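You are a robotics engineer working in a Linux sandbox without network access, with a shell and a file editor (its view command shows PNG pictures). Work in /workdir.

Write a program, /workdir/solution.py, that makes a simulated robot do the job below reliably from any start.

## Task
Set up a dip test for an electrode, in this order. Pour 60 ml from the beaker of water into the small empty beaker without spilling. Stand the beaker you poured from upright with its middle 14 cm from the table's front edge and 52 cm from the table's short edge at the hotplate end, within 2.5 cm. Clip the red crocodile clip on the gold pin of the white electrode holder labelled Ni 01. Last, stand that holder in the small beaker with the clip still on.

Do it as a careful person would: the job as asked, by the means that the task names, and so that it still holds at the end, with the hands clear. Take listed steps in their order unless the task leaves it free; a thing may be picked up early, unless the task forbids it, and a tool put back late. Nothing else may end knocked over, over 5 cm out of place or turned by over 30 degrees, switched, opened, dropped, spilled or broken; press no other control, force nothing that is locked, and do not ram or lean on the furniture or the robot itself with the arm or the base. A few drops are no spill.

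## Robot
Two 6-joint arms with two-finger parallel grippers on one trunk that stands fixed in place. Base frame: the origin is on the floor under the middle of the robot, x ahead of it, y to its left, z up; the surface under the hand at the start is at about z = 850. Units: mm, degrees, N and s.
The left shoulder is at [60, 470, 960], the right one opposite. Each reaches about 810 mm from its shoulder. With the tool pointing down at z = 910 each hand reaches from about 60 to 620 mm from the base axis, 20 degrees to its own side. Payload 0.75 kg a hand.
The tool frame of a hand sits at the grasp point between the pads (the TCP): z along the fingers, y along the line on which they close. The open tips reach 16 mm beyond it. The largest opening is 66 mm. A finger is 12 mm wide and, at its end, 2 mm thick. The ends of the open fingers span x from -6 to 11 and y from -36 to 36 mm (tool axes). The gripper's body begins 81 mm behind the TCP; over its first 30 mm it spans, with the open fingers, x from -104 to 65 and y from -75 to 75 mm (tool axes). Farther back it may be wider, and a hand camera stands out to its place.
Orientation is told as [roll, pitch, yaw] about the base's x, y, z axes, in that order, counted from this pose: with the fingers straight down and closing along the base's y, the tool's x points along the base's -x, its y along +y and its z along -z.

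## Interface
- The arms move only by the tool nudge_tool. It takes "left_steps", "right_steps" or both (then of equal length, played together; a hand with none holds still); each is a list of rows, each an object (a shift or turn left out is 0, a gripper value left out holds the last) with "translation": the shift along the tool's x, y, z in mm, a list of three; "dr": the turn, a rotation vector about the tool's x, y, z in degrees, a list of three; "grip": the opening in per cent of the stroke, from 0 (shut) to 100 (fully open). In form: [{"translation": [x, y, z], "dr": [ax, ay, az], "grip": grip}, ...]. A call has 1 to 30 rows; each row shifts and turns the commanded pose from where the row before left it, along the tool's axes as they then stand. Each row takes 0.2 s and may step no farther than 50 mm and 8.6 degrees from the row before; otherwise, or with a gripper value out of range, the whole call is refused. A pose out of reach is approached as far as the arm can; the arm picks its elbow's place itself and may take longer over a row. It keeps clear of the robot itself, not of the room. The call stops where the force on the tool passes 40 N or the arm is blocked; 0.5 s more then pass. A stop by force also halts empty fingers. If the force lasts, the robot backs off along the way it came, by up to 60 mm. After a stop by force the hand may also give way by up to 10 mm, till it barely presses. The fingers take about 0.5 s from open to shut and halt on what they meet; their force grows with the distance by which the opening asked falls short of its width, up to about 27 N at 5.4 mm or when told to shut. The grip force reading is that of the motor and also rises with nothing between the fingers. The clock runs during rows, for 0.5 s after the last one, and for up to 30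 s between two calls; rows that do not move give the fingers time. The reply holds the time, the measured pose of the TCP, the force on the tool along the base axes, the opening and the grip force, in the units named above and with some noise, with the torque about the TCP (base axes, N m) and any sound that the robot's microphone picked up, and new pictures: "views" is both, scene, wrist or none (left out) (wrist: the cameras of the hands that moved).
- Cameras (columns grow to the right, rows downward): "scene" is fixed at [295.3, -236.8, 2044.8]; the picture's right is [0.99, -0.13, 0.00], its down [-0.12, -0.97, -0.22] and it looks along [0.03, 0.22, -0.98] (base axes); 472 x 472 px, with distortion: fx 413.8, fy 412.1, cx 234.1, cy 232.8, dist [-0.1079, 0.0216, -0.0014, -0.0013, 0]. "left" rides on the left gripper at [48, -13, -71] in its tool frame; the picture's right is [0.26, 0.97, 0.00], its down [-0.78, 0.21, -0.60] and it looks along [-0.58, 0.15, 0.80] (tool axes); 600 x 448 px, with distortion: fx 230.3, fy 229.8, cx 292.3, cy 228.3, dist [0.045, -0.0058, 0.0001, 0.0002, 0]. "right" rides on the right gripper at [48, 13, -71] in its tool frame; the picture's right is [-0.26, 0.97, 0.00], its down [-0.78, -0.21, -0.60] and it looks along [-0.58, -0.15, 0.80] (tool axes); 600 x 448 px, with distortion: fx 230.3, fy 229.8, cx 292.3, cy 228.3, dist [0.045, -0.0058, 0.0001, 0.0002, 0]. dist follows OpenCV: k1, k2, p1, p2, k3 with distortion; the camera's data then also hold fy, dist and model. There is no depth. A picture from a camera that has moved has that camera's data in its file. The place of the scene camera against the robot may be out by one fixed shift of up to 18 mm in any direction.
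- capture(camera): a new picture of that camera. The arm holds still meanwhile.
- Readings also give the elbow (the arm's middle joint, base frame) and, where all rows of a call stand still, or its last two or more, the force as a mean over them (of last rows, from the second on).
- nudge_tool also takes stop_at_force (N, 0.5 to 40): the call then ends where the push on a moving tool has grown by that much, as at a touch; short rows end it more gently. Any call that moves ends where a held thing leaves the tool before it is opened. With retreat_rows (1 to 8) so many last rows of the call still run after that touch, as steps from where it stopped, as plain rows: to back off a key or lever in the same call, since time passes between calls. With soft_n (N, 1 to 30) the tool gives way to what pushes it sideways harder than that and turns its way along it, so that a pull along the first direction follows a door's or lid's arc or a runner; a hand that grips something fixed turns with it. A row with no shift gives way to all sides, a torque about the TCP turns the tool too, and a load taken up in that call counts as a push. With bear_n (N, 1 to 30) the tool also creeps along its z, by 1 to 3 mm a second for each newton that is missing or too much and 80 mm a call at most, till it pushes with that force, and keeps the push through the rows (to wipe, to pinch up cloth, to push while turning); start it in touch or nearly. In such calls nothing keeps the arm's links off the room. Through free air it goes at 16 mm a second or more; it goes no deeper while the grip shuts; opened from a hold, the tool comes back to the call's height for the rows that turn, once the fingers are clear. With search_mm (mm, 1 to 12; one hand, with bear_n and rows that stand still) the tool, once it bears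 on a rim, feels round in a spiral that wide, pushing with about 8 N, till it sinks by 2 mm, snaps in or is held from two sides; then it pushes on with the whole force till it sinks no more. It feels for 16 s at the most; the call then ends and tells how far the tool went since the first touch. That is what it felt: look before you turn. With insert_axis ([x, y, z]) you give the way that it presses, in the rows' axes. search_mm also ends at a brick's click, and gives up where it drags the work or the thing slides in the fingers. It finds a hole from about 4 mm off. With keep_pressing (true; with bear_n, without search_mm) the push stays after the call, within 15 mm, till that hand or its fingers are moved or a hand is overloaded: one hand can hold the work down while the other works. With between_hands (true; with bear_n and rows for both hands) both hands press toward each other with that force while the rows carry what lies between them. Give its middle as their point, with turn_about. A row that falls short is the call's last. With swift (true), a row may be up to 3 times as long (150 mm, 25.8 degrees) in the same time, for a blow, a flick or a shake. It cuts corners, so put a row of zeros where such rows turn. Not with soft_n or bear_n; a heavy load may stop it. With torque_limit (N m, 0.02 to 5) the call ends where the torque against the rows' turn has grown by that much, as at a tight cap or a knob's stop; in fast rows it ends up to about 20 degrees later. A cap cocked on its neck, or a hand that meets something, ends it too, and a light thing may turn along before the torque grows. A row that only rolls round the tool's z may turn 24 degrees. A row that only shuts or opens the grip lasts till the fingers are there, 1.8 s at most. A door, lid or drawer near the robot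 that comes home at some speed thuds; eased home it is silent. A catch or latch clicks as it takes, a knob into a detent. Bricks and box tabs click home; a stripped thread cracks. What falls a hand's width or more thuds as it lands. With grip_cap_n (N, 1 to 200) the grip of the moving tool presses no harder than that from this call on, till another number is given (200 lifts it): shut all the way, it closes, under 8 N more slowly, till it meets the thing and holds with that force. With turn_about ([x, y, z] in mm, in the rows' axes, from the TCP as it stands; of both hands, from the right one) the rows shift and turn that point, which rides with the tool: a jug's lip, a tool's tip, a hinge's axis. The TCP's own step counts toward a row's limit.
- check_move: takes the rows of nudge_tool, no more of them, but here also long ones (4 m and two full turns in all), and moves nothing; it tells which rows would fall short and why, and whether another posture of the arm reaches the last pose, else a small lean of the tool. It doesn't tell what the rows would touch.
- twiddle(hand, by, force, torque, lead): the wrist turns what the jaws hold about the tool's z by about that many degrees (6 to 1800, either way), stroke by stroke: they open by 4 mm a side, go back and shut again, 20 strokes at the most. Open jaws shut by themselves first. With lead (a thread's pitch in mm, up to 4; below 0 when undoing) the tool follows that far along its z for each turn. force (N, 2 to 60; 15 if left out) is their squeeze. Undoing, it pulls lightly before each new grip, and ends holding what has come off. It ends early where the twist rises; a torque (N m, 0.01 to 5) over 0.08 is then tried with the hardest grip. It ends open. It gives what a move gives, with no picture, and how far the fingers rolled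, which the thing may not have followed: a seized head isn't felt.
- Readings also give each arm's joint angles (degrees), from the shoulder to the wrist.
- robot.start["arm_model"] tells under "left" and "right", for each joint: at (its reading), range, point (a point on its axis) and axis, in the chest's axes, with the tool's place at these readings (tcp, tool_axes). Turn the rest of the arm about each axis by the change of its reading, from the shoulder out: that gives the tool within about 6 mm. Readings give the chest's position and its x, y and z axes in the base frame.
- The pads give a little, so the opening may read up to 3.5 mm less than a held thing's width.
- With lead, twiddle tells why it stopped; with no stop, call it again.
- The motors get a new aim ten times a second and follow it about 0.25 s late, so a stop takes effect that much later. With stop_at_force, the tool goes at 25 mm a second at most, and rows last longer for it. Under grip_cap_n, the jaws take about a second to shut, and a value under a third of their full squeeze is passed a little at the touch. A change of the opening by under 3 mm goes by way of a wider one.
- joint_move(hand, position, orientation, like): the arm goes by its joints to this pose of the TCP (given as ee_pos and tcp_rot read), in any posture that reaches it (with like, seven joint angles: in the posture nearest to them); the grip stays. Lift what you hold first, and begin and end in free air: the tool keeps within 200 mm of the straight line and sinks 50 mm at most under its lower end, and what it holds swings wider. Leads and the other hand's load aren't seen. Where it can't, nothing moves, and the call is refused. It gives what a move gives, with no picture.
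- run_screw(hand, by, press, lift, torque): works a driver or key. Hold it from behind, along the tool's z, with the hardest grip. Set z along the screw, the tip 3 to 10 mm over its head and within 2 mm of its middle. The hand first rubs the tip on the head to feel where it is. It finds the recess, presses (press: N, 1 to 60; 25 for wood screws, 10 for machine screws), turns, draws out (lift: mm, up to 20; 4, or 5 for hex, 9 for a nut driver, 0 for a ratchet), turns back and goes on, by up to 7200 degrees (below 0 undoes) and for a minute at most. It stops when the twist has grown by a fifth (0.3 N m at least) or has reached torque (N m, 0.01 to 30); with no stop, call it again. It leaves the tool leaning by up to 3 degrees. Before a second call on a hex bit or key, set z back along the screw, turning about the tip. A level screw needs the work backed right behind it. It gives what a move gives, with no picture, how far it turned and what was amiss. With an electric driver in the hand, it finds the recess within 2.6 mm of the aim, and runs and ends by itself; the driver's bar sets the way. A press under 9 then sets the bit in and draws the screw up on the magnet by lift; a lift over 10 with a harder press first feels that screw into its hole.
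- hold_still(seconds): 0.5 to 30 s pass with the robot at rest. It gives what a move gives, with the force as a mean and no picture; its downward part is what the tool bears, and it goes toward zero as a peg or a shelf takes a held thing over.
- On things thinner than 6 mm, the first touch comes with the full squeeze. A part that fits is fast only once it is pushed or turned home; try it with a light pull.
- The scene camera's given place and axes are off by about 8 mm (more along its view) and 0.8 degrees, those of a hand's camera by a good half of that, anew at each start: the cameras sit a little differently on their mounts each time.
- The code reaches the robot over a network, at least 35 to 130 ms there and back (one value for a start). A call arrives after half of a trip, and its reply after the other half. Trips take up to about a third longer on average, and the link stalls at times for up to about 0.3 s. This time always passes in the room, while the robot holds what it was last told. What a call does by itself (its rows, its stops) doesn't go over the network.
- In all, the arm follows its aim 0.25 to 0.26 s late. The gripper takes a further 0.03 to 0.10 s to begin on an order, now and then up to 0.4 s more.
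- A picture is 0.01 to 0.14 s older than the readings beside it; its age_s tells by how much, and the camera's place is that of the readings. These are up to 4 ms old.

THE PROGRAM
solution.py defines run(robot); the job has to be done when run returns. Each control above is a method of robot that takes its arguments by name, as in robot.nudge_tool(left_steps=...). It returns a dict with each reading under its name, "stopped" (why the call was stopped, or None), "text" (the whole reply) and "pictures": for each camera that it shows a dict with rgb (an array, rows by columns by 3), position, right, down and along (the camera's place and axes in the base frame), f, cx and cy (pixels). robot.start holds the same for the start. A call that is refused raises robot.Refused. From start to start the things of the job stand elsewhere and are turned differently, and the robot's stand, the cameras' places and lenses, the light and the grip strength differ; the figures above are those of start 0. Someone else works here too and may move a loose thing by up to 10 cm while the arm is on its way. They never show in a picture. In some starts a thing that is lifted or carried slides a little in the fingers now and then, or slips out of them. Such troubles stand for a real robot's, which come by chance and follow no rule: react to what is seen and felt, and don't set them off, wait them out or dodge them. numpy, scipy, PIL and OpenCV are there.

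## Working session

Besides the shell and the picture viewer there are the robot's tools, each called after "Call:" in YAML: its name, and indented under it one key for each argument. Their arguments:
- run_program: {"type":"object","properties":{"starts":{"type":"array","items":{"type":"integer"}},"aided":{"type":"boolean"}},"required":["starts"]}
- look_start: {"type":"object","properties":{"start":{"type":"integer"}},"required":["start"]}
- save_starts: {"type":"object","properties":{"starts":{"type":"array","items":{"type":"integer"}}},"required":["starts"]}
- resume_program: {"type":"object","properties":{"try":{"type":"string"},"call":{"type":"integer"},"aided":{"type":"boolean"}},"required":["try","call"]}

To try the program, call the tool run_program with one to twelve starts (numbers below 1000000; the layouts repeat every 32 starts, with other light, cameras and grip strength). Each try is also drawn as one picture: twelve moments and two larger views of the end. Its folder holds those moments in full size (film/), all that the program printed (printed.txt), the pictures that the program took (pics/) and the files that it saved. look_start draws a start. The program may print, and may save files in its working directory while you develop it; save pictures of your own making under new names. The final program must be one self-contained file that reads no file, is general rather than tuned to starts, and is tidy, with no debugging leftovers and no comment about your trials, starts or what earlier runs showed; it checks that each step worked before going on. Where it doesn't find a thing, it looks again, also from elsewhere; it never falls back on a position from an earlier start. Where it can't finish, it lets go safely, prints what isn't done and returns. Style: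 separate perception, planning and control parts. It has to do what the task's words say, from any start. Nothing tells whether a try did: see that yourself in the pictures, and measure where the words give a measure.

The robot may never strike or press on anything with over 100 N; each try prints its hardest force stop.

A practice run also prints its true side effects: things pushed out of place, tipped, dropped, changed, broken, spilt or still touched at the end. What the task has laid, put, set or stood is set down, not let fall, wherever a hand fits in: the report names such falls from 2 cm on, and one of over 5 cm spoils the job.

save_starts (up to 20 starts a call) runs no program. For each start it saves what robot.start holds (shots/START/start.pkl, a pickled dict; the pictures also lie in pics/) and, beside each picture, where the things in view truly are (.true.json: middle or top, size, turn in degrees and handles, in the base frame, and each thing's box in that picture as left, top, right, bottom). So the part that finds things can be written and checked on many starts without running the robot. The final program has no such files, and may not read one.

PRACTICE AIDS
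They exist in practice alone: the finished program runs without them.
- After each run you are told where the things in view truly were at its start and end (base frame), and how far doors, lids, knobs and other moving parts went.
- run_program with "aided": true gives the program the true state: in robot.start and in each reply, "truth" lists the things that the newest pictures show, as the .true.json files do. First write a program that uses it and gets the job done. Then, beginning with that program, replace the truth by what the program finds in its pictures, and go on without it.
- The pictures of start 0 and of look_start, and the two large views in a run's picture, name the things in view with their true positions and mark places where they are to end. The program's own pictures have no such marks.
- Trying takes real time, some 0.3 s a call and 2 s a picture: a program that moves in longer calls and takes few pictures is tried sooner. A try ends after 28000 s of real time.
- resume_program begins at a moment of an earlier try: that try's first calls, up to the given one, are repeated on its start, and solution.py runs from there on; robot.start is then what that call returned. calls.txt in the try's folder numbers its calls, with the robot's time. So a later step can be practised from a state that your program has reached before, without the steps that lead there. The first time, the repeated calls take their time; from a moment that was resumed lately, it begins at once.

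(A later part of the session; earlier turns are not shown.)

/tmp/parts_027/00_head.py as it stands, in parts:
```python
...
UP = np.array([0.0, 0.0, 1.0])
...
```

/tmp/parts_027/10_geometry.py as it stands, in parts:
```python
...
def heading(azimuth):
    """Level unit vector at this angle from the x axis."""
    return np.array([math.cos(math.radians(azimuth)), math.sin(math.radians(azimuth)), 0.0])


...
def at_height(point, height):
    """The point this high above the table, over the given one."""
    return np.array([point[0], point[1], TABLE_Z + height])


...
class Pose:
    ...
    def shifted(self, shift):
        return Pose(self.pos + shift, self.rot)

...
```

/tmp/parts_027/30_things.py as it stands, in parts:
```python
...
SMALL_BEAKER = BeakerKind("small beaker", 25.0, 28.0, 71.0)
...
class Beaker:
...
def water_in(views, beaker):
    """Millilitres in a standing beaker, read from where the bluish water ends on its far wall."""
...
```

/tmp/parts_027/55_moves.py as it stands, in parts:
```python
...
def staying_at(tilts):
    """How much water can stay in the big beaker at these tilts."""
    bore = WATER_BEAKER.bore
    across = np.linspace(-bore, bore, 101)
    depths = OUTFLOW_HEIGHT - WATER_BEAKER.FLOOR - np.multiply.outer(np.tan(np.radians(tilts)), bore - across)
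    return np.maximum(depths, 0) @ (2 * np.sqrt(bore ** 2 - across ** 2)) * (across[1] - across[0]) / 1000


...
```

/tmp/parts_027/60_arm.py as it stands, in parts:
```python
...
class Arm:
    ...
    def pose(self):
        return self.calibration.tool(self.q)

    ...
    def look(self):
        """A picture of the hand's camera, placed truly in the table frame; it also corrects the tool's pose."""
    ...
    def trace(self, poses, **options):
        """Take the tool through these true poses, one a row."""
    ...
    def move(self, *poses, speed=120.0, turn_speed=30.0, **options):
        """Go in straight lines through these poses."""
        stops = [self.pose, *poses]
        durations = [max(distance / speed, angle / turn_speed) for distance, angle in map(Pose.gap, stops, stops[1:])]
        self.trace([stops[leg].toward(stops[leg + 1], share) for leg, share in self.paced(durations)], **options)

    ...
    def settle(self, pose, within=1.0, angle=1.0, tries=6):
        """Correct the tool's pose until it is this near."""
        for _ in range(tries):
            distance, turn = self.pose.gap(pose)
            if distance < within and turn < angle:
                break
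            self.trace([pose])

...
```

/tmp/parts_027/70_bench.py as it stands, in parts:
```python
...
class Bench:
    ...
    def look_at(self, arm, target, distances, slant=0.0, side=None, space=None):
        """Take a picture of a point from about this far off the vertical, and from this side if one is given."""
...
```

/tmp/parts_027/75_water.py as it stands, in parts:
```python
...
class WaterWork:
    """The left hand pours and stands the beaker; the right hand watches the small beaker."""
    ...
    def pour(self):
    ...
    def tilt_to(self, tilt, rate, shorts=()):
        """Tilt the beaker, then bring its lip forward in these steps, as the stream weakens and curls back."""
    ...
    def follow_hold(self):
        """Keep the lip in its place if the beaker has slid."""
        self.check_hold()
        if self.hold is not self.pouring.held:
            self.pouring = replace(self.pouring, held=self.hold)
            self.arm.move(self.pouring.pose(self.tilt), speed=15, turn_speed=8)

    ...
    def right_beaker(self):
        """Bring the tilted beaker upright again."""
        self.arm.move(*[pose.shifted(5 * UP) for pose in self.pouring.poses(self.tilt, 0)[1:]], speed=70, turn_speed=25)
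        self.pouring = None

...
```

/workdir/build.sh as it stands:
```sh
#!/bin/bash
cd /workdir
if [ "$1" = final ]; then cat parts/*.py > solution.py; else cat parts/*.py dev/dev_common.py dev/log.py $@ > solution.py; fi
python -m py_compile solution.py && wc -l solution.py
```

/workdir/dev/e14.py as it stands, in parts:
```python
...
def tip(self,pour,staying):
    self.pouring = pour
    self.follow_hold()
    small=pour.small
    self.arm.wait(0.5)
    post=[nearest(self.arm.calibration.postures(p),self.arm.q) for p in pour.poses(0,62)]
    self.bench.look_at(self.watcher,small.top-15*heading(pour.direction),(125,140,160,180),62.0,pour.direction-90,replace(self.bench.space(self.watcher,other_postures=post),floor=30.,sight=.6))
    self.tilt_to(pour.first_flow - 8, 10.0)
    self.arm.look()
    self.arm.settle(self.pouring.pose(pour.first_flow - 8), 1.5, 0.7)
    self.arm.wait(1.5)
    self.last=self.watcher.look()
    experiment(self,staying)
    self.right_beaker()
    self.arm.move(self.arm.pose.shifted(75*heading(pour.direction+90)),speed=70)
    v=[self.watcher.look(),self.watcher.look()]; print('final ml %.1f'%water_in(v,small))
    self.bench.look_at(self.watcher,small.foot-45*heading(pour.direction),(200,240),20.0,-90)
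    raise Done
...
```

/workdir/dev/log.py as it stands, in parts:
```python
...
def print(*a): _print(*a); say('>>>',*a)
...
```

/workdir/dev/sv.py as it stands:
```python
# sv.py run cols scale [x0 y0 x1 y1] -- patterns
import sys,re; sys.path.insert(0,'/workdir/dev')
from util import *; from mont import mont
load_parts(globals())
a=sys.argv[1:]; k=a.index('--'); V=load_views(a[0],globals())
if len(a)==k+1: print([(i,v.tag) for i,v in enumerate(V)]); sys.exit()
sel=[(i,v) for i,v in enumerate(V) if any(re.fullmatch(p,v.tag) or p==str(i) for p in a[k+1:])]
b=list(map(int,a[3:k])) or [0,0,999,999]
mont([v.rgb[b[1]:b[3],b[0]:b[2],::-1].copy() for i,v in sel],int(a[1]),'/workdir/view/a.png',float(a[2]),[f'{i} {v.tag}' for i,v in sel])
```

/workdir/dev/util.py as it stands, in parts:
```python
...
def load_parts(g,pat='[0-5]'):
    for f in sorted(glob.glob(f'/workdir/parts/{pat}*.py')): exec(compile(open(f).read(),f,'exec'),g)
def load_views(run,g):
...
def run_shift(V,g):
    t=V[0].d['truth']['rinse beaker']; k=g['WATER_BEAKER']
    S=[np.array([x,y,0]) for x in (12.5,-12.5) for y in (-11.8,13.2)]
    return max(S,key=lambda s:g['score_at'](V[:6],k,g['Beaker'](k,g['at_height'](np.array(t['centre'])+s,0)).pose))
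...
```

View /workdir/view/a.png

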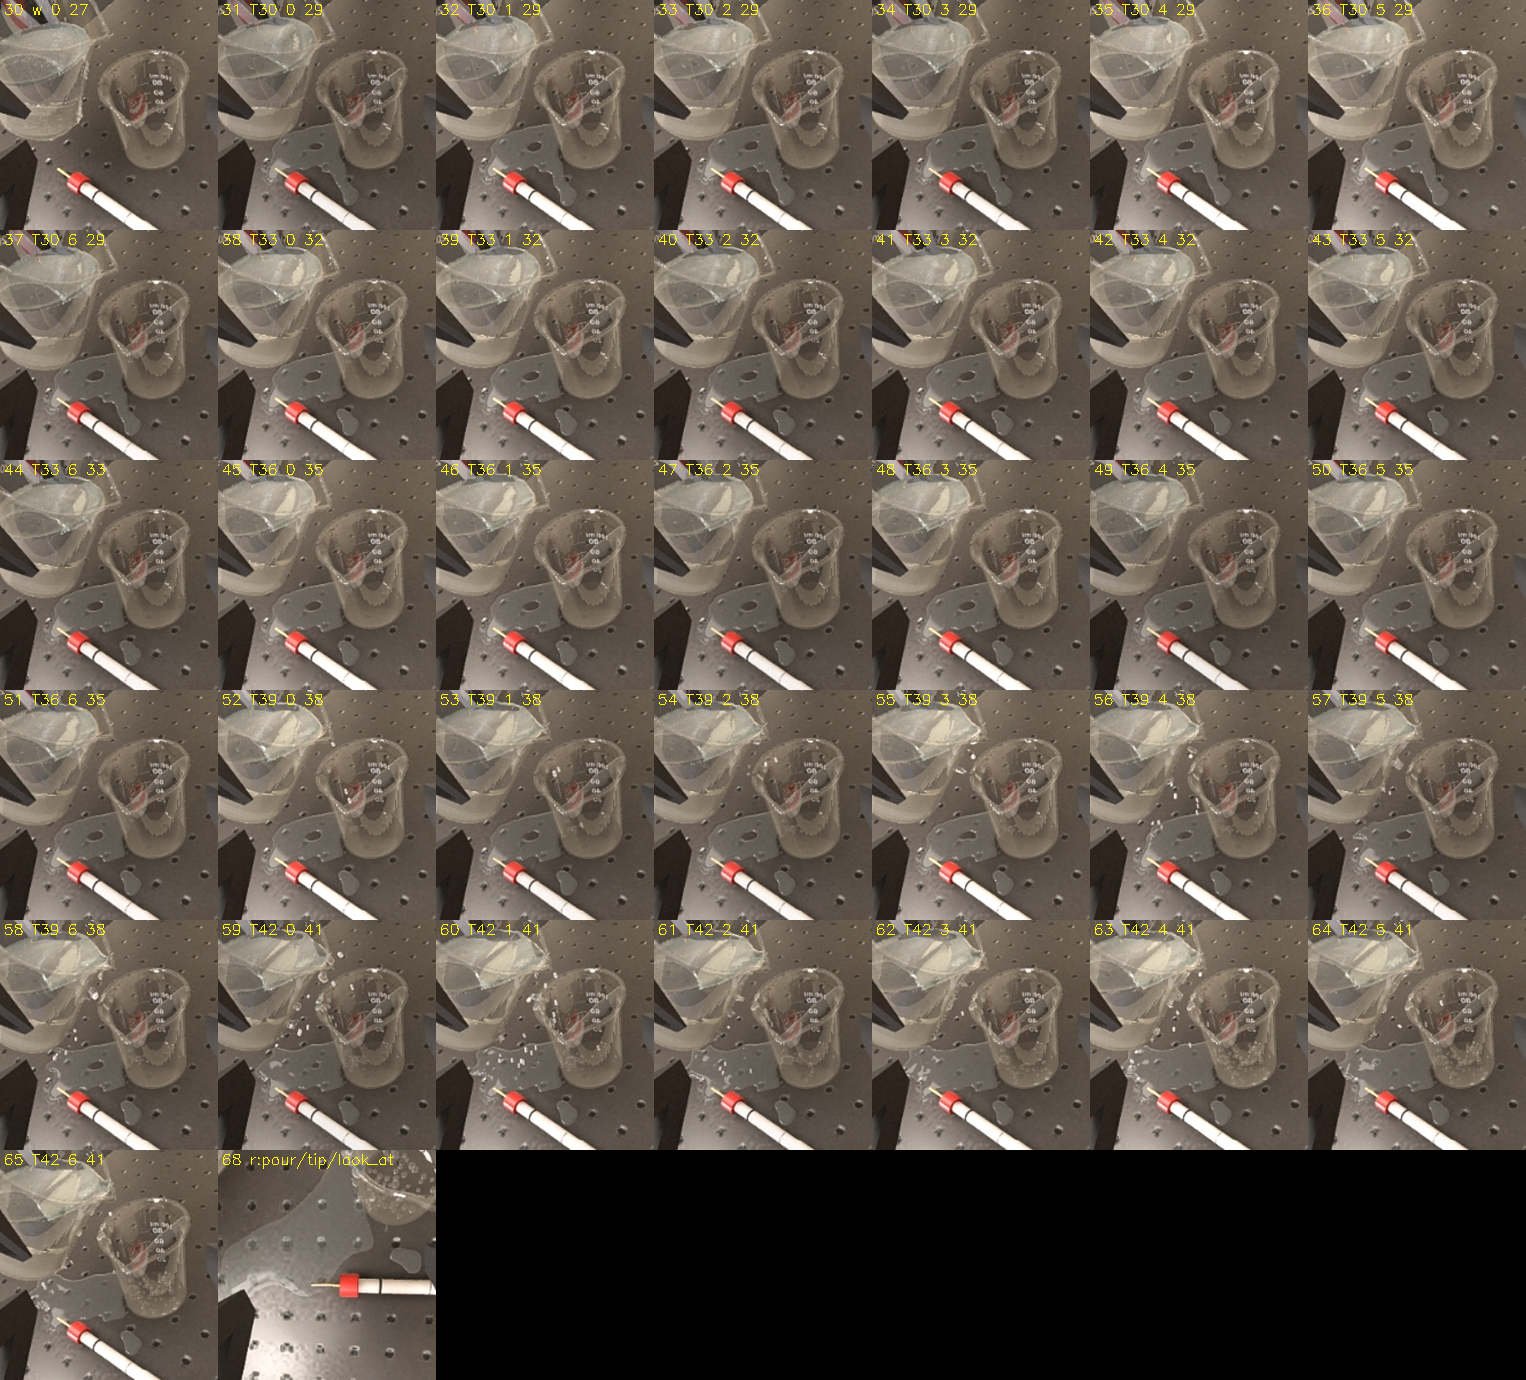

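```bash
cd /workdir && python dev/sv.py 029_start127 3 2.2 150 40 380 290 -- 27 29 30 31 51 63;  tail -58 runs/029_start127/calls.txt | head -18 | tr '\n' ';'
```

```text
57 116.1 s capture;58 116.3 s capture;59 140.7 s nudge_tool;60 141.8 s hold_still;61 144.0 s nudge_tool;62 144.1 s capture;63 147.7 s nudge_tool;64 147.7 s capture;65 149.9 s hold_still;66 149.9 s capture;67 158.7 s hold_still;68 158.8 s capture;69 159.6 s nudge_tool;70 159.6 s capture;71 159.7 s capture;72 159.8 s capture;73 159.9 s capture;74 160.0 s capture;
```

View /workdir/view/a.png

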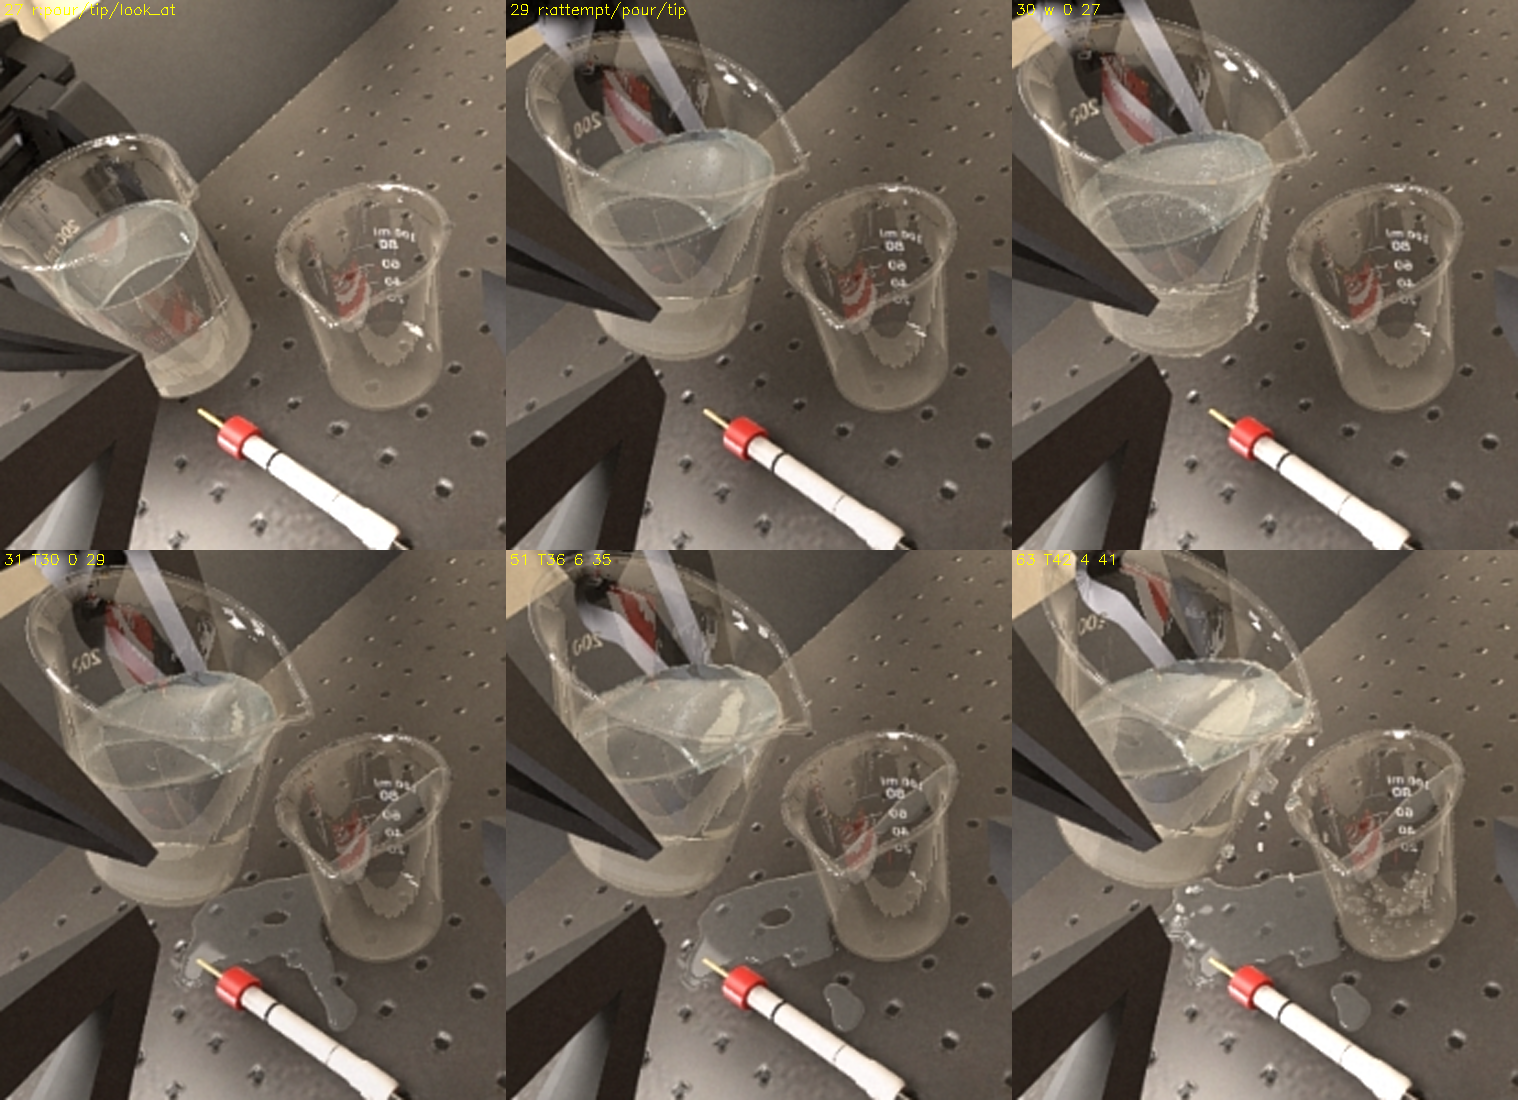

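```bash
cd /workdir && cat > dev/rd.py <<'EOF'
import pickle,sys,numpy as np
R=pickle.load(open(f'/workdir/runs/{sys.argv[1]}/rec.pkl','rb')); side=sys.argv[4] if len(sys.argv)>4 else 'left'
for i in range(int(sys.argv[2]),min(len(R),int(sys.argv[3]))):
    k,d=R[i]; t=[x for x in d.get('truth') or [] if x['name']=='rinse beaker']
    print(i,k,d.get('t'),d.get(side+'_ee_pos'),d.get(side+'_tcp_rot'),d.get(side+'_wrist_force'),d.get(side+'_grip_width'),d.get(side+'_grasp_force'),t and (t[0]['centre'],t[0]['tilt'],t[0]['yaw']))
EOF
python dev/rd.py 029_start127 59 80; python - <<'EOF'
import pickle
R=pickle.load(open('/workdir/runs/029_start127/rec.pkl','rb'))
print([x for x in R[68][1]['truth'] if 'beaker' in x['name']]); print(R[67][1]['text'])
EOF
```

```text
59 nudge_tool 140.7 [301.9, -30.3, 916.2] [-8.6, -67.8, 22.7] [1.2, -24.7, -10.1] 59.0 33.3 ([306.0, -18.0, 903.0], 1, 30.0)
60 hold_still 141.8 [302.0, -30.5, 916.1] [-8.6, -67.7, 22.4] [2.4, -27.4, -9.5] 59.0 32.7 ([306.0, -18.0, 903.0], 1, 29.0)
61 nudge_tool 144.0 [302.2, -30.3, 916.6] [-8.7, -67.7, 22.5] [1.9, -24.4, -9.1] 59.0 33.1 ([306.0, -18.0, 903.0], 1, 29.0)
62 capture None None None None None None ([306.0, -18.0, 903.0], 1, 29.0)
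63 nudge_tool 147.7 [327.9, -16.6, 941.5] [-13.1, -41.1, 26.1] [-0.5, -3.4, -10.6] 59.0 32.6 ([327.0, -8.0, 930.0], 27, 29.0)
64 capture None None None None None None ([327.0, -8.0, 930.0], 27, 29.0)
65 hold_still 149.9 [328.0, -17.1, 942.8] [-13.3, -41.0, 26.2] [0.7, -5.7, -8.9] 59.0 32.7 ([328.0, -8.0, 931.0], 27, 29.0)
66 capture None None None None None None ([328.0, -8.0, 931.0], 27, 29.0)
67 hold_still 158.7 [328.8, -17.6, 947.0] [-14.0, -40.8, 26.7] [2.6, -8.9, -6.2] 59.0 33.0 ([328.0, -9.0, 935.0], 27, 29.0)
68 capture None None None None None None ([328.0, -9.0, 935.0], 27, 29.0)
69 nudge_tool 159.6 [331.8, -15.6, 945.3] [-14.2, -39.0, 26.5] [5.8, -26.4, -3.5] 59.0 33.0 ([331.0, -7.0, 934.0], 29, 29.0)
70 capture None None None None None None ([331.0, -7.0, 934.0], 29, 29.0)
71 capture None None None None None None ([331.0, -7.0, 934.0], 29, 29.0)
72 capture None None None None None None ([331.0, -7.0, 934.0], 29, 29.0)
73 capture None None None None None None ([331.0, -7.0, 934.0], 29, 29.0)
74 capture None None None None None None ([331.0, -7.0, 934.0], 29, 29.0)
75 capture None None None None None None ([331.0, -7.0, 934.0], 29, 29.0)
76 capture None None None None None None ([331.0, -7.0, 934.0], 29, 29.0)
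77 nudge_tool 161.2 [331.5, -13.1, 943.9] [-13.4, -35.9, 26.3] [4.2, -17.2, -6.3] 59.0 33.2 ([330.0, -5.0, 933.0], 32, 29.0)
78 capture None None None None None None ([330.0, -5.0, 933.0], 32, 29.0)
79 capture None None None None None None ([330.0, -5.0, 933.0], 32, 29.0)
[{'name': 'rinse beaker', 'centre': [328.0, -9.0, 935.0], 'size': [67.0, 65.0, 84.0], 'yaw': 29.0, 'tilt': 27, 'foot_top_z': [882.0, 988.0]}, {'name': 'small beaker', 'centre': [386.0, 24.0, 886.0], 'size': [56.0, 54.0, 71.0], 'yaw': -68.0, 'tilt': 0, 'foot_top_z': [850.0, 921.0]}]
t: 158.7
left_ee_pos: [328.8, -17.6, 947.0]
left_tcp_rot: [-14.0, -40.8, 26.7]
left_wrist_force: [2.6, -8.9, -6.2]
left_mean force: [1.39, -8.05, -7.94]
left_moment: [0.11, -0.1, 0.07]
left_grip_width: 59.0
left_grasp_force: 33.0
left_joint angles: [75.0, 36.8, 0.0, 66.8, 135.8, -73.8, -71.6]
left_elbow: [119.2, 250.1, 1164.1]
right_ee_pos: [441.1, -50.3, 965.1]
right_tcp_rot: [3.0, 71.0, -42.8]
right_wrist_force: [-12.1, -6.8, 1.0]
right_mean force: [-15.39, -8.34, 1.21]
right_moment: [-0.09, -0.11, -0.17]
right_grip_width: 66.0
right_grasp_force: 0.1
right_joint angles: [29.0, 59.2, 0.0, 37.1, 69.0, 102.1, 77.9]
right_elbow: [312.1, -330.0, 1062.9]
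chest position: [-0.1, -0.0, 959.9]
chest axes: [[1.0, 0.0, 0.0], [0.0, 1.0, 0.0], [0.0, 0.0, 1.0]]
```

```bash
cd /workdir && cat > dev/t28.py <<'EOF'
import sys; sys.path.insert(0,'/workdir/dev')
from util import *
load_parts(globals())
run=sys.argv[1]; V=load_views(run,globals()); S=run_shift(V,globals())
T={int(l.split()[0]):float(l.split()[1]) for l in open(f'runs/{run}/calls.txt') if l[0].isdigit()}
t=V[-1].d['truth']['small beaker']; small=Beaker(SMALL_BEAKER,at_height(np.array(t['centre'])+S,0),t['yaw'])
for i,v in enumerate(V):
    if i>=int(sys.argv[2]): print(i,v.tag,T.get(v.d['n']),v.d['truth']['rinse beaker']['tilt'],'%.1f'%water_in([v],small))
EOF
python dev/t28.py 028_start127 29; python - <<'EOF'
import sys; sys.path.insert(0,'/workdir/dev')
from util import *
load_parts(globals())
print([(t,round(float(staying_at(t)),1)) for t in range(30,70,2)])
EOF
```

```text
29 r:attempt/pour/tip 125.0 27 0.0
30 A t0.0 154.1 52 0.0
31 A t0.0 154.2 52 31.0
32 A t0.0 154.3 52 31.5
33 A t0.0 154.4 52 32.7
34 A t0.0 154.5 52 32.6
35 A t0.0 154.6 52 32.4
36 A t0.0 154.7 52 33.9
37 A t0.0 154.8 52 34.3
38 A t0.0 154.9 52 37.0
39 A t0.0 155.0 52 34.4
40 A t0.0 155.1 52 37.0
41 A t0.0 155.2 52 0.0
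42 A t0.0 155.3 52 38.0
43 A t0.0 155.4 52 40.4
44 A t0.0 155.5 52 35.5
45 A t0.0 155.6 52 42.3
46 A t0.0 155.7 52 39.0
47 A t0.0 155.8 52 42.2
48 A t0.0 155.9 52 42.4
49 A t0.0 156.0 52 39.5
50 B t0.0 157.1 55 44.9
51 B t0.0 157.2 55 47.0
52 B t0.0 157.2 55 49.4
53 B t0.0 157.3 55 46.5
54 B t0.0 157.4 55 49.5
55 B t0.0 157.6 55 49.7
56 B t0.0 157.7 55 50.0
57 B t0.0 157.8 55 50.6
58 B t0.0 157.8 55 51.0
59 B t0.0 157.9 55 52.3
60 B t0.0 158.1 55 52.3
61 B t0.0 158.2 55 53.2
62 r:attempt/pour/tip 163.8 1 49.3
63 r:attempt/pour/tip 164.1 1 49.2
64 r:pour/tip/look_at 166.5 1 48.8
[(30, 159.8), (32, 156.2), (34, 152.4), (36, 148.4), (38, 144.2), (40, 139.8), (42, 135.1), (44, 130.1), (46, 124.8), (48, 119.0), (50, 112.8), (52, 106.1), (54, 98.7), (56, 91.0), (58, 83.3), (60, 75.8), (62, 68.4), (64, 61.3), (66, 54.4), (68, 47.8)]
```

```bash
cd /workdir && cat > dev/e15.py <<'EOF'
class Done(BaseException): pass
def pulse(self,top,rate,hold,back=40.,shorts=(8.5,8.5)):
    p=self.pouring; t0=self.tilt
    rows=math.ceil((top-t0)/(rate*.2))
    poses=[replace(p,short=shorts[0]).pose(a) for a in np.linspace(t0,top,rows+1)[1:]]
    poses+=[replace(p,short=s).pose(top) for s in np.linspace(*shorts,hold+1)[1:]]
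    p=replace(p,short=shorts[1]); n=math.ceil((top-p.first_flow+4)/(back*.2))
    poses+=[p.pose(a).shifted(min(5,2.5*(i+1))*UP) for i,a in enumerate(np.linspace(top,p.first_flow-4,n+1)[1:])]
    self.pouring=p
    self.arm.trace(poses)
def tip(self,pour,staying):
    self.pouring = pour
    self.follow_hold()
    small=pour.small
    self.tilt_to(pour.first_flow - 8, 10.0)
    self.follow_hold()
    self.arm.settle(self.pouring.pose(pour.first_flow - 8), 1.5, 0.7)
    self.watcher.look()
    experiment(self,staying)
    self.watcher.look()
    self.right_beaker()
    v=[self.watcher.look(),self.watcher.look()]; print('final ml %.1f'%water_in(v,small))
    self.arm.move(self.arm.pose.shifted(90*heading(pour.direction+90*np.sign(np.cos(np.radians(pour.direction))+.01))),speed=70)
    self.bench.look_at(self.watcher,small.foot-45*heading(pour.direction),(200,240),20.0,-90)
    raise Done
WaterWork.tip=tip
_run2=run
def run(robot):
    try: _run2(robot)
    except Done: pass
EOF
cat > dev/x1.py <<'EOF'
REPLAY=('027_start127',58)
def experiment(self,staying):
    pulse(self,57.5,30,4,shorts=(8.5,4))
EOF
./build.sh dev/e15.py dev/x1.py
```

```text
2362 solution.py
```

Call:
resume_program:
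  try: "027_start127"
  call: 58
  aided: true

```text
start 127: the program ran to its end; ended at 158 s after 13 calls; force stops 0; side effects: rinse beaker is still touched; picture: runs/030_start127/film.png
truly, at the start (base frame, mm): rinse beaker middle [402.0, 236.0, 892.0], turned 33.0 degrees; small beaker middle [386.0, 24.0, 886.0], turned -68.0 degrees; optical table front edge top [325.0, 130.0, 850.0], turned -90.0 degrees; red crocodile clip middle [471.0, -121.0, 855.0], turned 0.0 degrees; electrode holder middle [391.0, -40.0, 856.0], turned -90.0 degrees
truly, at the end (base frame, mm): rinse beaker middle [256.0, 56.0, 915.0], turned 29.0 degrees; small beaker middle [386.0, 24.0, 886.0], turned -68.0 degrees; optical table front edge top [325.0, 130.0, 850.0], turned -90.0 degrees; red crocodile clip middle [471.0, -121.0, 855.0], turned 0.0 degrees; electrode holder middle [391.0, -40.0, 856.0], turned -90.0 degrees; paper strip middle [648.0, 32.0, 850.0], its own corners [[618.0, 304.0, 850.0], [619.0, -240.0, 850.0], [677.0, -240.0, 850.0], [676.0, 304.0, 850.0]], 100% lying open; red lead middle [545.0, -312.0, 852.0]; webcam middle [689.0, -298.0, 909.0], turned -90.0 degrees; paper strip middle [771.0, 20.0, 850.0], its own corners [[745.0, 292.0, 850.0], [744.0, -252.0, 850.0], [798.0, -252.0, 850.0], [799.0, 292.0, 850.0]], 100% lying open
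------ live from here
final ml 49.4
calls 71 views 34
```

```bash
cd /workdir; cat > dev/last.sh <<'EOF'
r=$(ls /workdir/runs | tail -1); n=$(python -c "import pickle;print(len(pickle.load(open('/workdir/runs/$r/views.pkl','rb'))))")
python /workdir/dev/sv.py $r 3 1.3 100 40 500 340 -- $((n-4)) $((n-2)) $((n-1))
EOF
bash dev/last.sh
```

```text
(no output)
```

View /workdir/view/a.png

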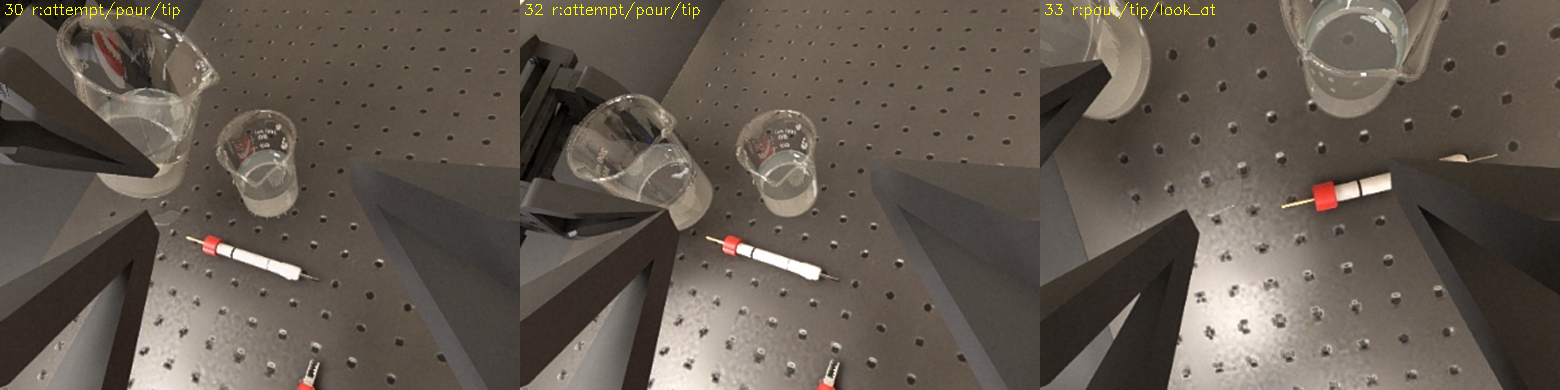

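```bash
cd /workdir && sed -n 18,60p runs/027_start138/log.txt | cut -c1-220; python dev/rd.py 027_start138 36 92 | cut -c1-200; python dev/sv.py 027_start138 4 0.65 -- 17 18 19 20 21 22 23 24 25 26 27 28
```

```text
[36]   refit locate_beakers/locate/examine v16 holes 177 0.43 by [-0.1  0.1] err [-0.  -0.1  0. ] tilt 0.0/0 az 98/96.0
[36] located left beaker of water 0.35 err [ 0.1 -0.2  0. ] tilt 0.0/0 az 98/96.0 ml 148.3
[36] plan_pour 0.1s NONE
[36] plan_turn 13.9s [np.float64(-145.3366508941604)]
[39]   refit pick_up/check_small/small_stays v17 holes 75 0.46 by [-0.1  1.1] err [ 0.2  1.2 -0.5] tilt 0.0/0 az -102/-100.0
[40]   refit shift/pick_up/offset_of v18 holes 0 0.00 by [10.5 -7.9] err [10.6 -8.2  0. ] tilt 0.0/0 az 98/96.0
[41]   refit shift/pick_up/offset_of v19 holes 76 0.49 by [ 0.2 -0.6] err [ 0.3 -0.9  0. ] tilt 0.0/0 az 98/96.0
[44]   refit shift/pick_up/offset_of v20 holes 0 0.00 by [10.5 -7.9] err [10.6 -8.2  0. ] tilt 0.0/0 az 98/96.0
[45]   refit shift/pick_up/offset_of v21 holes 79 0.47 by [ 0.3 -0.8] err [ 0.4 -1.1  0. ] tilt 0.0/0 az 98/96.0
[50]   refit shift/pick_up/offset_of v22 holes 0 0.00 by [10.5 -7.9] err [10.6 -8.2  0. ] tilt 0.0/0 az 98/96.0
[51]   refit shift/pick_up/offset_of v23 holes 80 0.48 by [ 0.2 -0.6] err [ 0.3 -0.9  0. ] tilt 0.0/0 az 98/96.0
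[64] >>> Could not pour 60 ml into the small beaker: the left hand missed the beaker of water.
[68]   refit pour/locate_beakers/locate v24 holes 26 0.00 by [-6.1  9.5] err [-5.8  9.5 -0.5] tilt 0.0/0 az -102/-100.0
[76]   refit pour/locate_beakers/locate v27 holes 0 0.00 by [-8. -8.] err [-141.5 -141.7   -0.5] tilt 0.0/0 az 0/-100.0
[79]   refit pour/locate_beakers/locate v28 holes 143 0.00 by [-8. -8.] err [-141.5 -140.2   -0.5] tilt 0.0/0 az 0/-100.0
[89] >>>   !! 89 stopped in row 13 (left hand): the force on the tool passed its limit at 40 N (the readings are from after the stop); the commanded pose is now the measured one None []
[89] >>> Could not pour 60 ml into the small beaker: the left arm was stopped in row 13 (left hand): the force on the tool passed its limit at 40 N (the readings are from after the stop); the commanded pose is now the me
[96]   refit pour/locate_beakers/locate v32 holes 89 0.01 by [-1.2  1.1] err [73.1 54.2 -0.5] tilt 0.0/0 az -102/-89.0
[102]   refit pour/locate_beakers/locate v35 holes 102 0.45 by [0.4 0.2] err [ 0.3  0.6 -0.5] tilt 0.0/0 az 0/-89.0
[104]   spout -88 lead 0.062
[106]   spout -88 lead 0.054
[106]   water small beaker v37 0.0 tilt 88
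[106]   refit locate_beakers/locate/examine v37 holes 40 0.38 by [-0.4 -0.5] err [-0.1  0.1 -0.5] tilt 0.0/0 az -88/-89.0
[106] located left small beaker 0.37 err [ 0.3  0.6 -0.5] tilt 0.0/0 az -88/-89.0 ml 0.0
[108]   refit pour/locate_beakers/locate v38 holes 232 0.03 by [ 6.6 -5.7] err [-32.3  78.1  11. ] tilt 0.0/88 az 98/92.0
[114]   refit pour/locate_beakers/locate v41 holes 166 0.12 by [-1.5 -6.3] err [-21.6  -3.5  11. ] tilt 0.0/88 az 0/92.0
[116]   refit pour/locate_beakers/locate v42 holes 203 0.06 by [4.5 4.3] err [ 53.5 110.9  11. ] tilt 0.0/88 az 0/92.0
[129]   refit pour/locate_beakers/locate v48 holes 207 0.05 by [-2.9  6.8] err [-198.9 -273.6   11. ] tilt 0.0/88 az 0/92.0
[131]   refit pour/locate_beakers/locate v49 holes 176 0.00 by [-8. -8.] err [142.5  74.3  11. ] tilt 0.0/88 az 0/92.0
[133]   refit pour/locate_beakers/locate v50 holes 156 0.00 by [-8. -8.] err [141.9 120.5  11. ] tilt 0.0/88 az 0/92.0
[133] >>> Could not pour 60 ml into the small beaker: the beaker of water is nowhere to be seen.
[135] >>>   !! 135 None thud ['heard: thud']
[136]   refit pour/locate_beakers/locate v51 holes 0 0.00 by [-8.2  7.7] err [ 54.   -0.7 752.5] tilt 0.0/130 az -88/-56.0
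[137] >>>   !! 137 None thud, thud ['heard: thud, thud']
[143]   refit pour/locate_beakers/locate v54 holes 0 0.00 by [-8. -8.] err [-738.7 -449.4  859.5] tilt 0.0/88 az 0/-139.0
[145]   refit pour/locate_beakers/locate v55 holes 0 0.09 by [-5.6 -4.1] err [-734.4 -360.6  859.5] tilt 0.0/88 az 0/-139.0
[152] >>>   !! 152 stopped in row 4 (left hand): the force on the tool passed its limit at 40 N (the readings are from after the stop); the commanded pose is now the measured one None []
[152] >>> Could not pour 60 ml into the small beaker: the left arm was stopped in row 4 (left hand): the force on the tool passed its limit at 40 N (the readings are from after the stop); the commanded pose is now the me
[152] >>> While letting go: the left arm can't reach [285. 118. 890.].
[152] >>> While letting go: the left arm can't reach [285. 118. 890.].
[152] >>> While letting go: the left arm can't reach [285. 118. 890.].
[155]   refit pour/locate_beakers/locate v58 holes 71 0.00 by [ 5.7 -0.7] err [-742.1 -435.1  859.5] tilt 0.0/88 az -88/-139.0
[161]   refit pour/locate_beakers/locate v61 holes 88 0.09 by [4.6 2.3] err [-724.8 -390.3  859.5] tilt 0.0/88 az 0/-139.0
36 capture None None None None None None ([481.0, 123.0, 892.0], 0, 96.0)
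37 nudge_tool 96.8 [636.4, 85.7, 1129.2] [9.2, -82.2, -42.5] [-10.3, 10.4, 7.3] 65.9 0.0 ([481.0, 123.0, 892.0], 0, 96.0)
38 nudge_tool 100.2 [637.0, 86.2, 1130.1] [10.2, -82.4, -43.4] [-7.3, 9.1, 6.7] 65.9 0.2 ([481.0, 123.0, 892.0], 0, 96.0)
39 capture None None None None None None ([481.0, 123.0, 892.0], 0, 96.0)
40 capture None None None None None None ([481.0, 123.0, 892.0], 0, 96.0)
41 capture None None None None None None ([481.0, 123.0, 892.0], 0, 96.0)
42 nudge_tool 103.5 [677.1, 178.5, 1227.6] [-92.6, -77.9, 107.0] [-7.6, 8.3, -0.7] 65.9 0.0 ([481.0, 123.0, 892.0], 0, 96.0)
43 nudge_tool 105.3 [697.0, 137.5, 1167.1] [-75.5, -83.0, 76.7] [24.6, -21.3, 2.2] 65.9 0.1 ([481.0, 123.0, 892.0], 0, 96.0)
44 capture None None None None None None ([481.0, 123.0, 892.0], 0, 96.0)
45 capture None None None None None None ([481.0, 123.0, 892.0], 0, 96.0)
46 nudge_tool 107.0 [657.7, 182.6, 1228.2] [-92.5, -75.8, 112.6] [-10.3, 11.6, -2.2] 65.9 0.1 ([481.0, 123.0, 892.0], 0, 96.0)
47 nudge_tool 113.6 [614.7, 115.4, 1082.1] [-12.3, -83.4, -9.9] [16.9, -13.0, -2.7] 65.9 0.2 ([481.0, 123.0, 892.0], 0, 96.0)
48 nudge_tool 116.0 [600.2, 100.2, 1061.0] [1.6, -81.5, -35.3] [15.2, -11.5, -2.3] 65.9 0.1 ([481.0, 123.0, 892.0], 0, 96.0)
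49 nudge_tool 119.1 [589.9, 81.2, 1063.1] [0.9, -80.8, -36.3] [-16.8, 12.0, -1.9] 65.9 0.0 ([481.0, 123.0, 892.0], 0, 96.0)
50 capture None None None None None None ([481.0, 123.0, 892.0], 0, 96.0)
51 capture None None None None None None ([481.0, 123.0, 892.0], 0, 96.0)
52 nudge_tool 120.2 [589.5, 80.4, 1063.8] [0.5, -81.5, -36.0] [7.1, -5.7, 5.5] 65.9 0.0 ([481.0, 123.0, 892.0], 0, 96.0)
53 nudge_tool 121.0 [589.4, 80.5, 1064.0] [0.6, -81.8, -36.1] [5.4, -5.8, 4.8] 65.9 0.0 ([481.0, 123.0, 892.0], 0, 96.0)
54 nudge_tool 121.8 [589.4, 80.5, 1063.7] [0.5, -81.8, -36.1] [6.7, -4.9, 3.8] 65.9 0.0 ([481.0, 123.0, 892.0], 0, 96.0)
55 nudge_tool 122.5 [589.3, 80.6, 1063.4] [0.5, -81.7, -36.1] [5.8, -5.3, 4.2] 65.9 0.1 ([481.0, 123.0, 892.0], 0, 96.0)
56 nudge_tool 123.3 [589.5, 80.9, 1063.3] [0.6, -81.7, -36.1] [5.6, -4.4, 4.3] 65.9 0.1 ([481.0, 123.0, 892.0], 0, 96.0)
57 nudge_tool 124.1 [589.4, 80.9, 1063.0] [0.6, -81.7, -36.1] [4.7, -4.5, 5.4] 65.9 0.1 ([481.0, 123.0, 892.0], 0, 96.0)
58 nudge_tool 126.5 [618.2, 178.8, 1217.0] [-82.0, -72.1, 110.4] [-16.3, 17.0, -7.9] 65.9 0.1 ([481.0, 123.0, 892.0], 0, 96.0)
59 nudge_tool 133.2 [640.2, 87.0, 1113.5] [-33.1, -83.3, 16.7] [-7.4, 3.9, -5.5] 65.9 0.1 ([481.0, 123.0, 892.0], 0, 96.0)
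60 nudge_tool 134.3 [641.6, 82.3, 1115.6] [-34.9, -83.6, 15.5] [2.5, -4.4, -0.6] 65.9 0.1 ([481.0, 123.0, 892.0], 0, 96.0)
61 nudge_tool 135.5 [641.8, 82.6, 1115.1] [-34.2, -83.5, 14.8] [3.8, -4.1, -0.3] 0.0 24.5 ([481.0, 123.0, 892.0], 0, 96.0)
62 nudge_tool 136.2 [641.8, 82.6, 1115.5] [-35.0, -83.5, 15.6] [5.6, -4.2, 0.2] 0.0 24.4 ([481.0, 123.0, 892.0], 0, 96.0)
63 nudge_tool 137.8 [641.7, 82.5, 1115.7] [-36.3, -83.5, 16.8] [5.8, -3.3, 1.4] 65.9 0.0 ([481.0, 123.0, 892.0], 0, 96.0)
64 nudge_tool 138.6 [641.7, 82.5, 1115.7] [-35.8, -83.6, 16.3] [4.6, -4.1, 1.7] 65.9 0.0 ([481.0, 123.0, 892.0], 0, 96.0)
65 nudge_tool 142.2 [641.7, 82.5, 1115.3] [-35.6, -83.6, 16.1] [0.9, -0.7, -1.1] 65.9 0.1 ([481.0, 123.0, 892.0], 0, 96.0)
66 nudge_tool 144.5 [600.9, 203.7, 1237.6] [-84.5, -66.4, 119.2] [-10.5, 12.8, -4.5] 65.9 0.0 ([481.0, 123.0, 892.0], 0, 96.0)
67 nudge_tool 146.3 [544.3, 235.5, 1172.4] [-65.4, -49.7, 120.7] [24.8, -24.6, 10.0] 65.9 0.1 ([481.0, 123.0, 892.0], 0, 96.0)
68 capture None None None None None None ([481.0, 123.0, 892.0], 0, 96.0)
69 nudge_tool 147.8 [541.9, 208.0, 1221.3] [-88.1, -55.4, 138.1] [-9.8, 11.4, -3.0] 65.9 0.0 ([481.0, 123.0, 892.0], 0, 96.0)
70 capture None None None None None None ([481.0, 123.0, 892.0], 0, 96.0)
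71 nudge_tool 148.7 [542.8, 204.3, 1224.9] [-92.4, -56.0, 141.5] [2.8, -1.6, 4.1] 65.9 0.0 ([481.0, 123.0, 892.0], 0, 96.0)
72 nudge_tool 149.5 [553.7, 189.2, 1191.2] [-90.9, -60.3, 138.0] [19.8, -22.8, 3.4] 65.9 0.1 ([481.0, 123.0, 892.0], 0, 96.0)
73 capture None None None None None None ([481.0, 123.0, 892.0], 0, 96.0)
74 nudge_tool 152.3 [385.4, 277.8, 1341.4] [-112.1, -3.0, -166.3] [-10.5, 7.9, -5.7] 65.9 0.0 ([481.0, 123.0, 892.0], 0, 96.0)
75 nudge_tool 153.1 [398.0, 273.7, 1316.3] [-111.0, -2.4, -168.2] [19.4, -19.5, 6.9] 65.9 0.1 ([481.0, 123.0, 892.0], 0, 96.0)
76 capture None None None None None None ([481.0, 123.0, 892.0], 0, 96.0)
77 nudge_tool 154.2 [384.5, 275.9, 1330.2] [-110.8, 1.0, -166.4] [-2.6, 1.5, 3.5] 65.9 0.1 ([481.0, 123.0, 892.0], 0, 96.0)
78 nudge_tool 156.9 [545.9, 201.0, 1076.8] [-67.1, -0.8, 143.9] [26.0, -27.7, 5.9] 65.9 0.1 ([481.0, 123.0, 892.0], 0, 96.0)
79 capture None None None None None None ([481.0, 123.0, 892.0], 0, 96.0)
80 nudge_tool 158.6 [500.5, 223.1, 1169.0] [-80.1, 4.6, 155.5] [-7.8, 11.2, -0.8] 65.9 0.1 ([481.0, 123.0, 892.0], 0, 96.0)
81 capture None None None None None None ([481.0, 123.0, 892.0], 0, 96.0)
82 nudge_tool 159.7 [499.8, 223.3, 1169.9] [-80.3, 4.9, 155.8] [-6.2, 8.9, 0.7] 65.9 0.1 ([481.0, 123.0, 892.0], 0, 96.0)
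83 nudge_tool 166.1 [569.0, 159.0, 1016.5] [96.3, -45.1, -87.5] [1.4, -4.4, 5.9] 65.9 0.0 ([481.0, 123.0, 892.0], 0, 96.0)
84 capture None None None None None None ([481.0, 123.0, 892.0], 0, 96.0)
85 nudge_tool 168.3 [605.9, 175.5, 1158.4] [168.7, -47.7, -117.4] [-14.8, 12.1, 0.7] 65.9 0.1 ([481.0, 123.0, 892.0], 0, 96.0)
86 nudge_tool 171.7 [583.7, 133.9, 1067.9] [129.4, 10.5, -97.1] [15.7, -12.9, -8.6] 65.9 0.1 ([481.0, 123.0, 892.0], 0, 96.0)
87 capture None None None None None None ([481.0, 123.0, 892.0], 0, 96.0)
88 nudge_tool 173.4 [558.9, 91.4, 1109.4] [162.4, 7.7, -91.5] [-19.3, 16.6, 5.7] 65.9 0.0 ([541.0, 80.0, 892.0], 0, 100.0)
89 nudge_tool 176.7 [562.3, 149.9, 946.8] [101.0, -13.7, -71.9] [-7.1, 8.5, 3.9] 65.9 0.2 ([522.0, 42.0, 881.0], 88, 87.0)
90 nudge_tool 179.9 [506.6, 129.8, 946.4] [102.2, -15.6, -71.5] [13.9, -14.7, -4.4] 65.9 0.0 ([520.0, 39.0, 881.0], 88, 92.0)
91 nudge_tool 182.3 [499.3, 127.6, 1053.8] [101.9, -14.7, -71.6] [6.9, -11.2, -7.1] 65.9 0.2 ([520.0, 39.0, 881.0], 88, 92.0)
```

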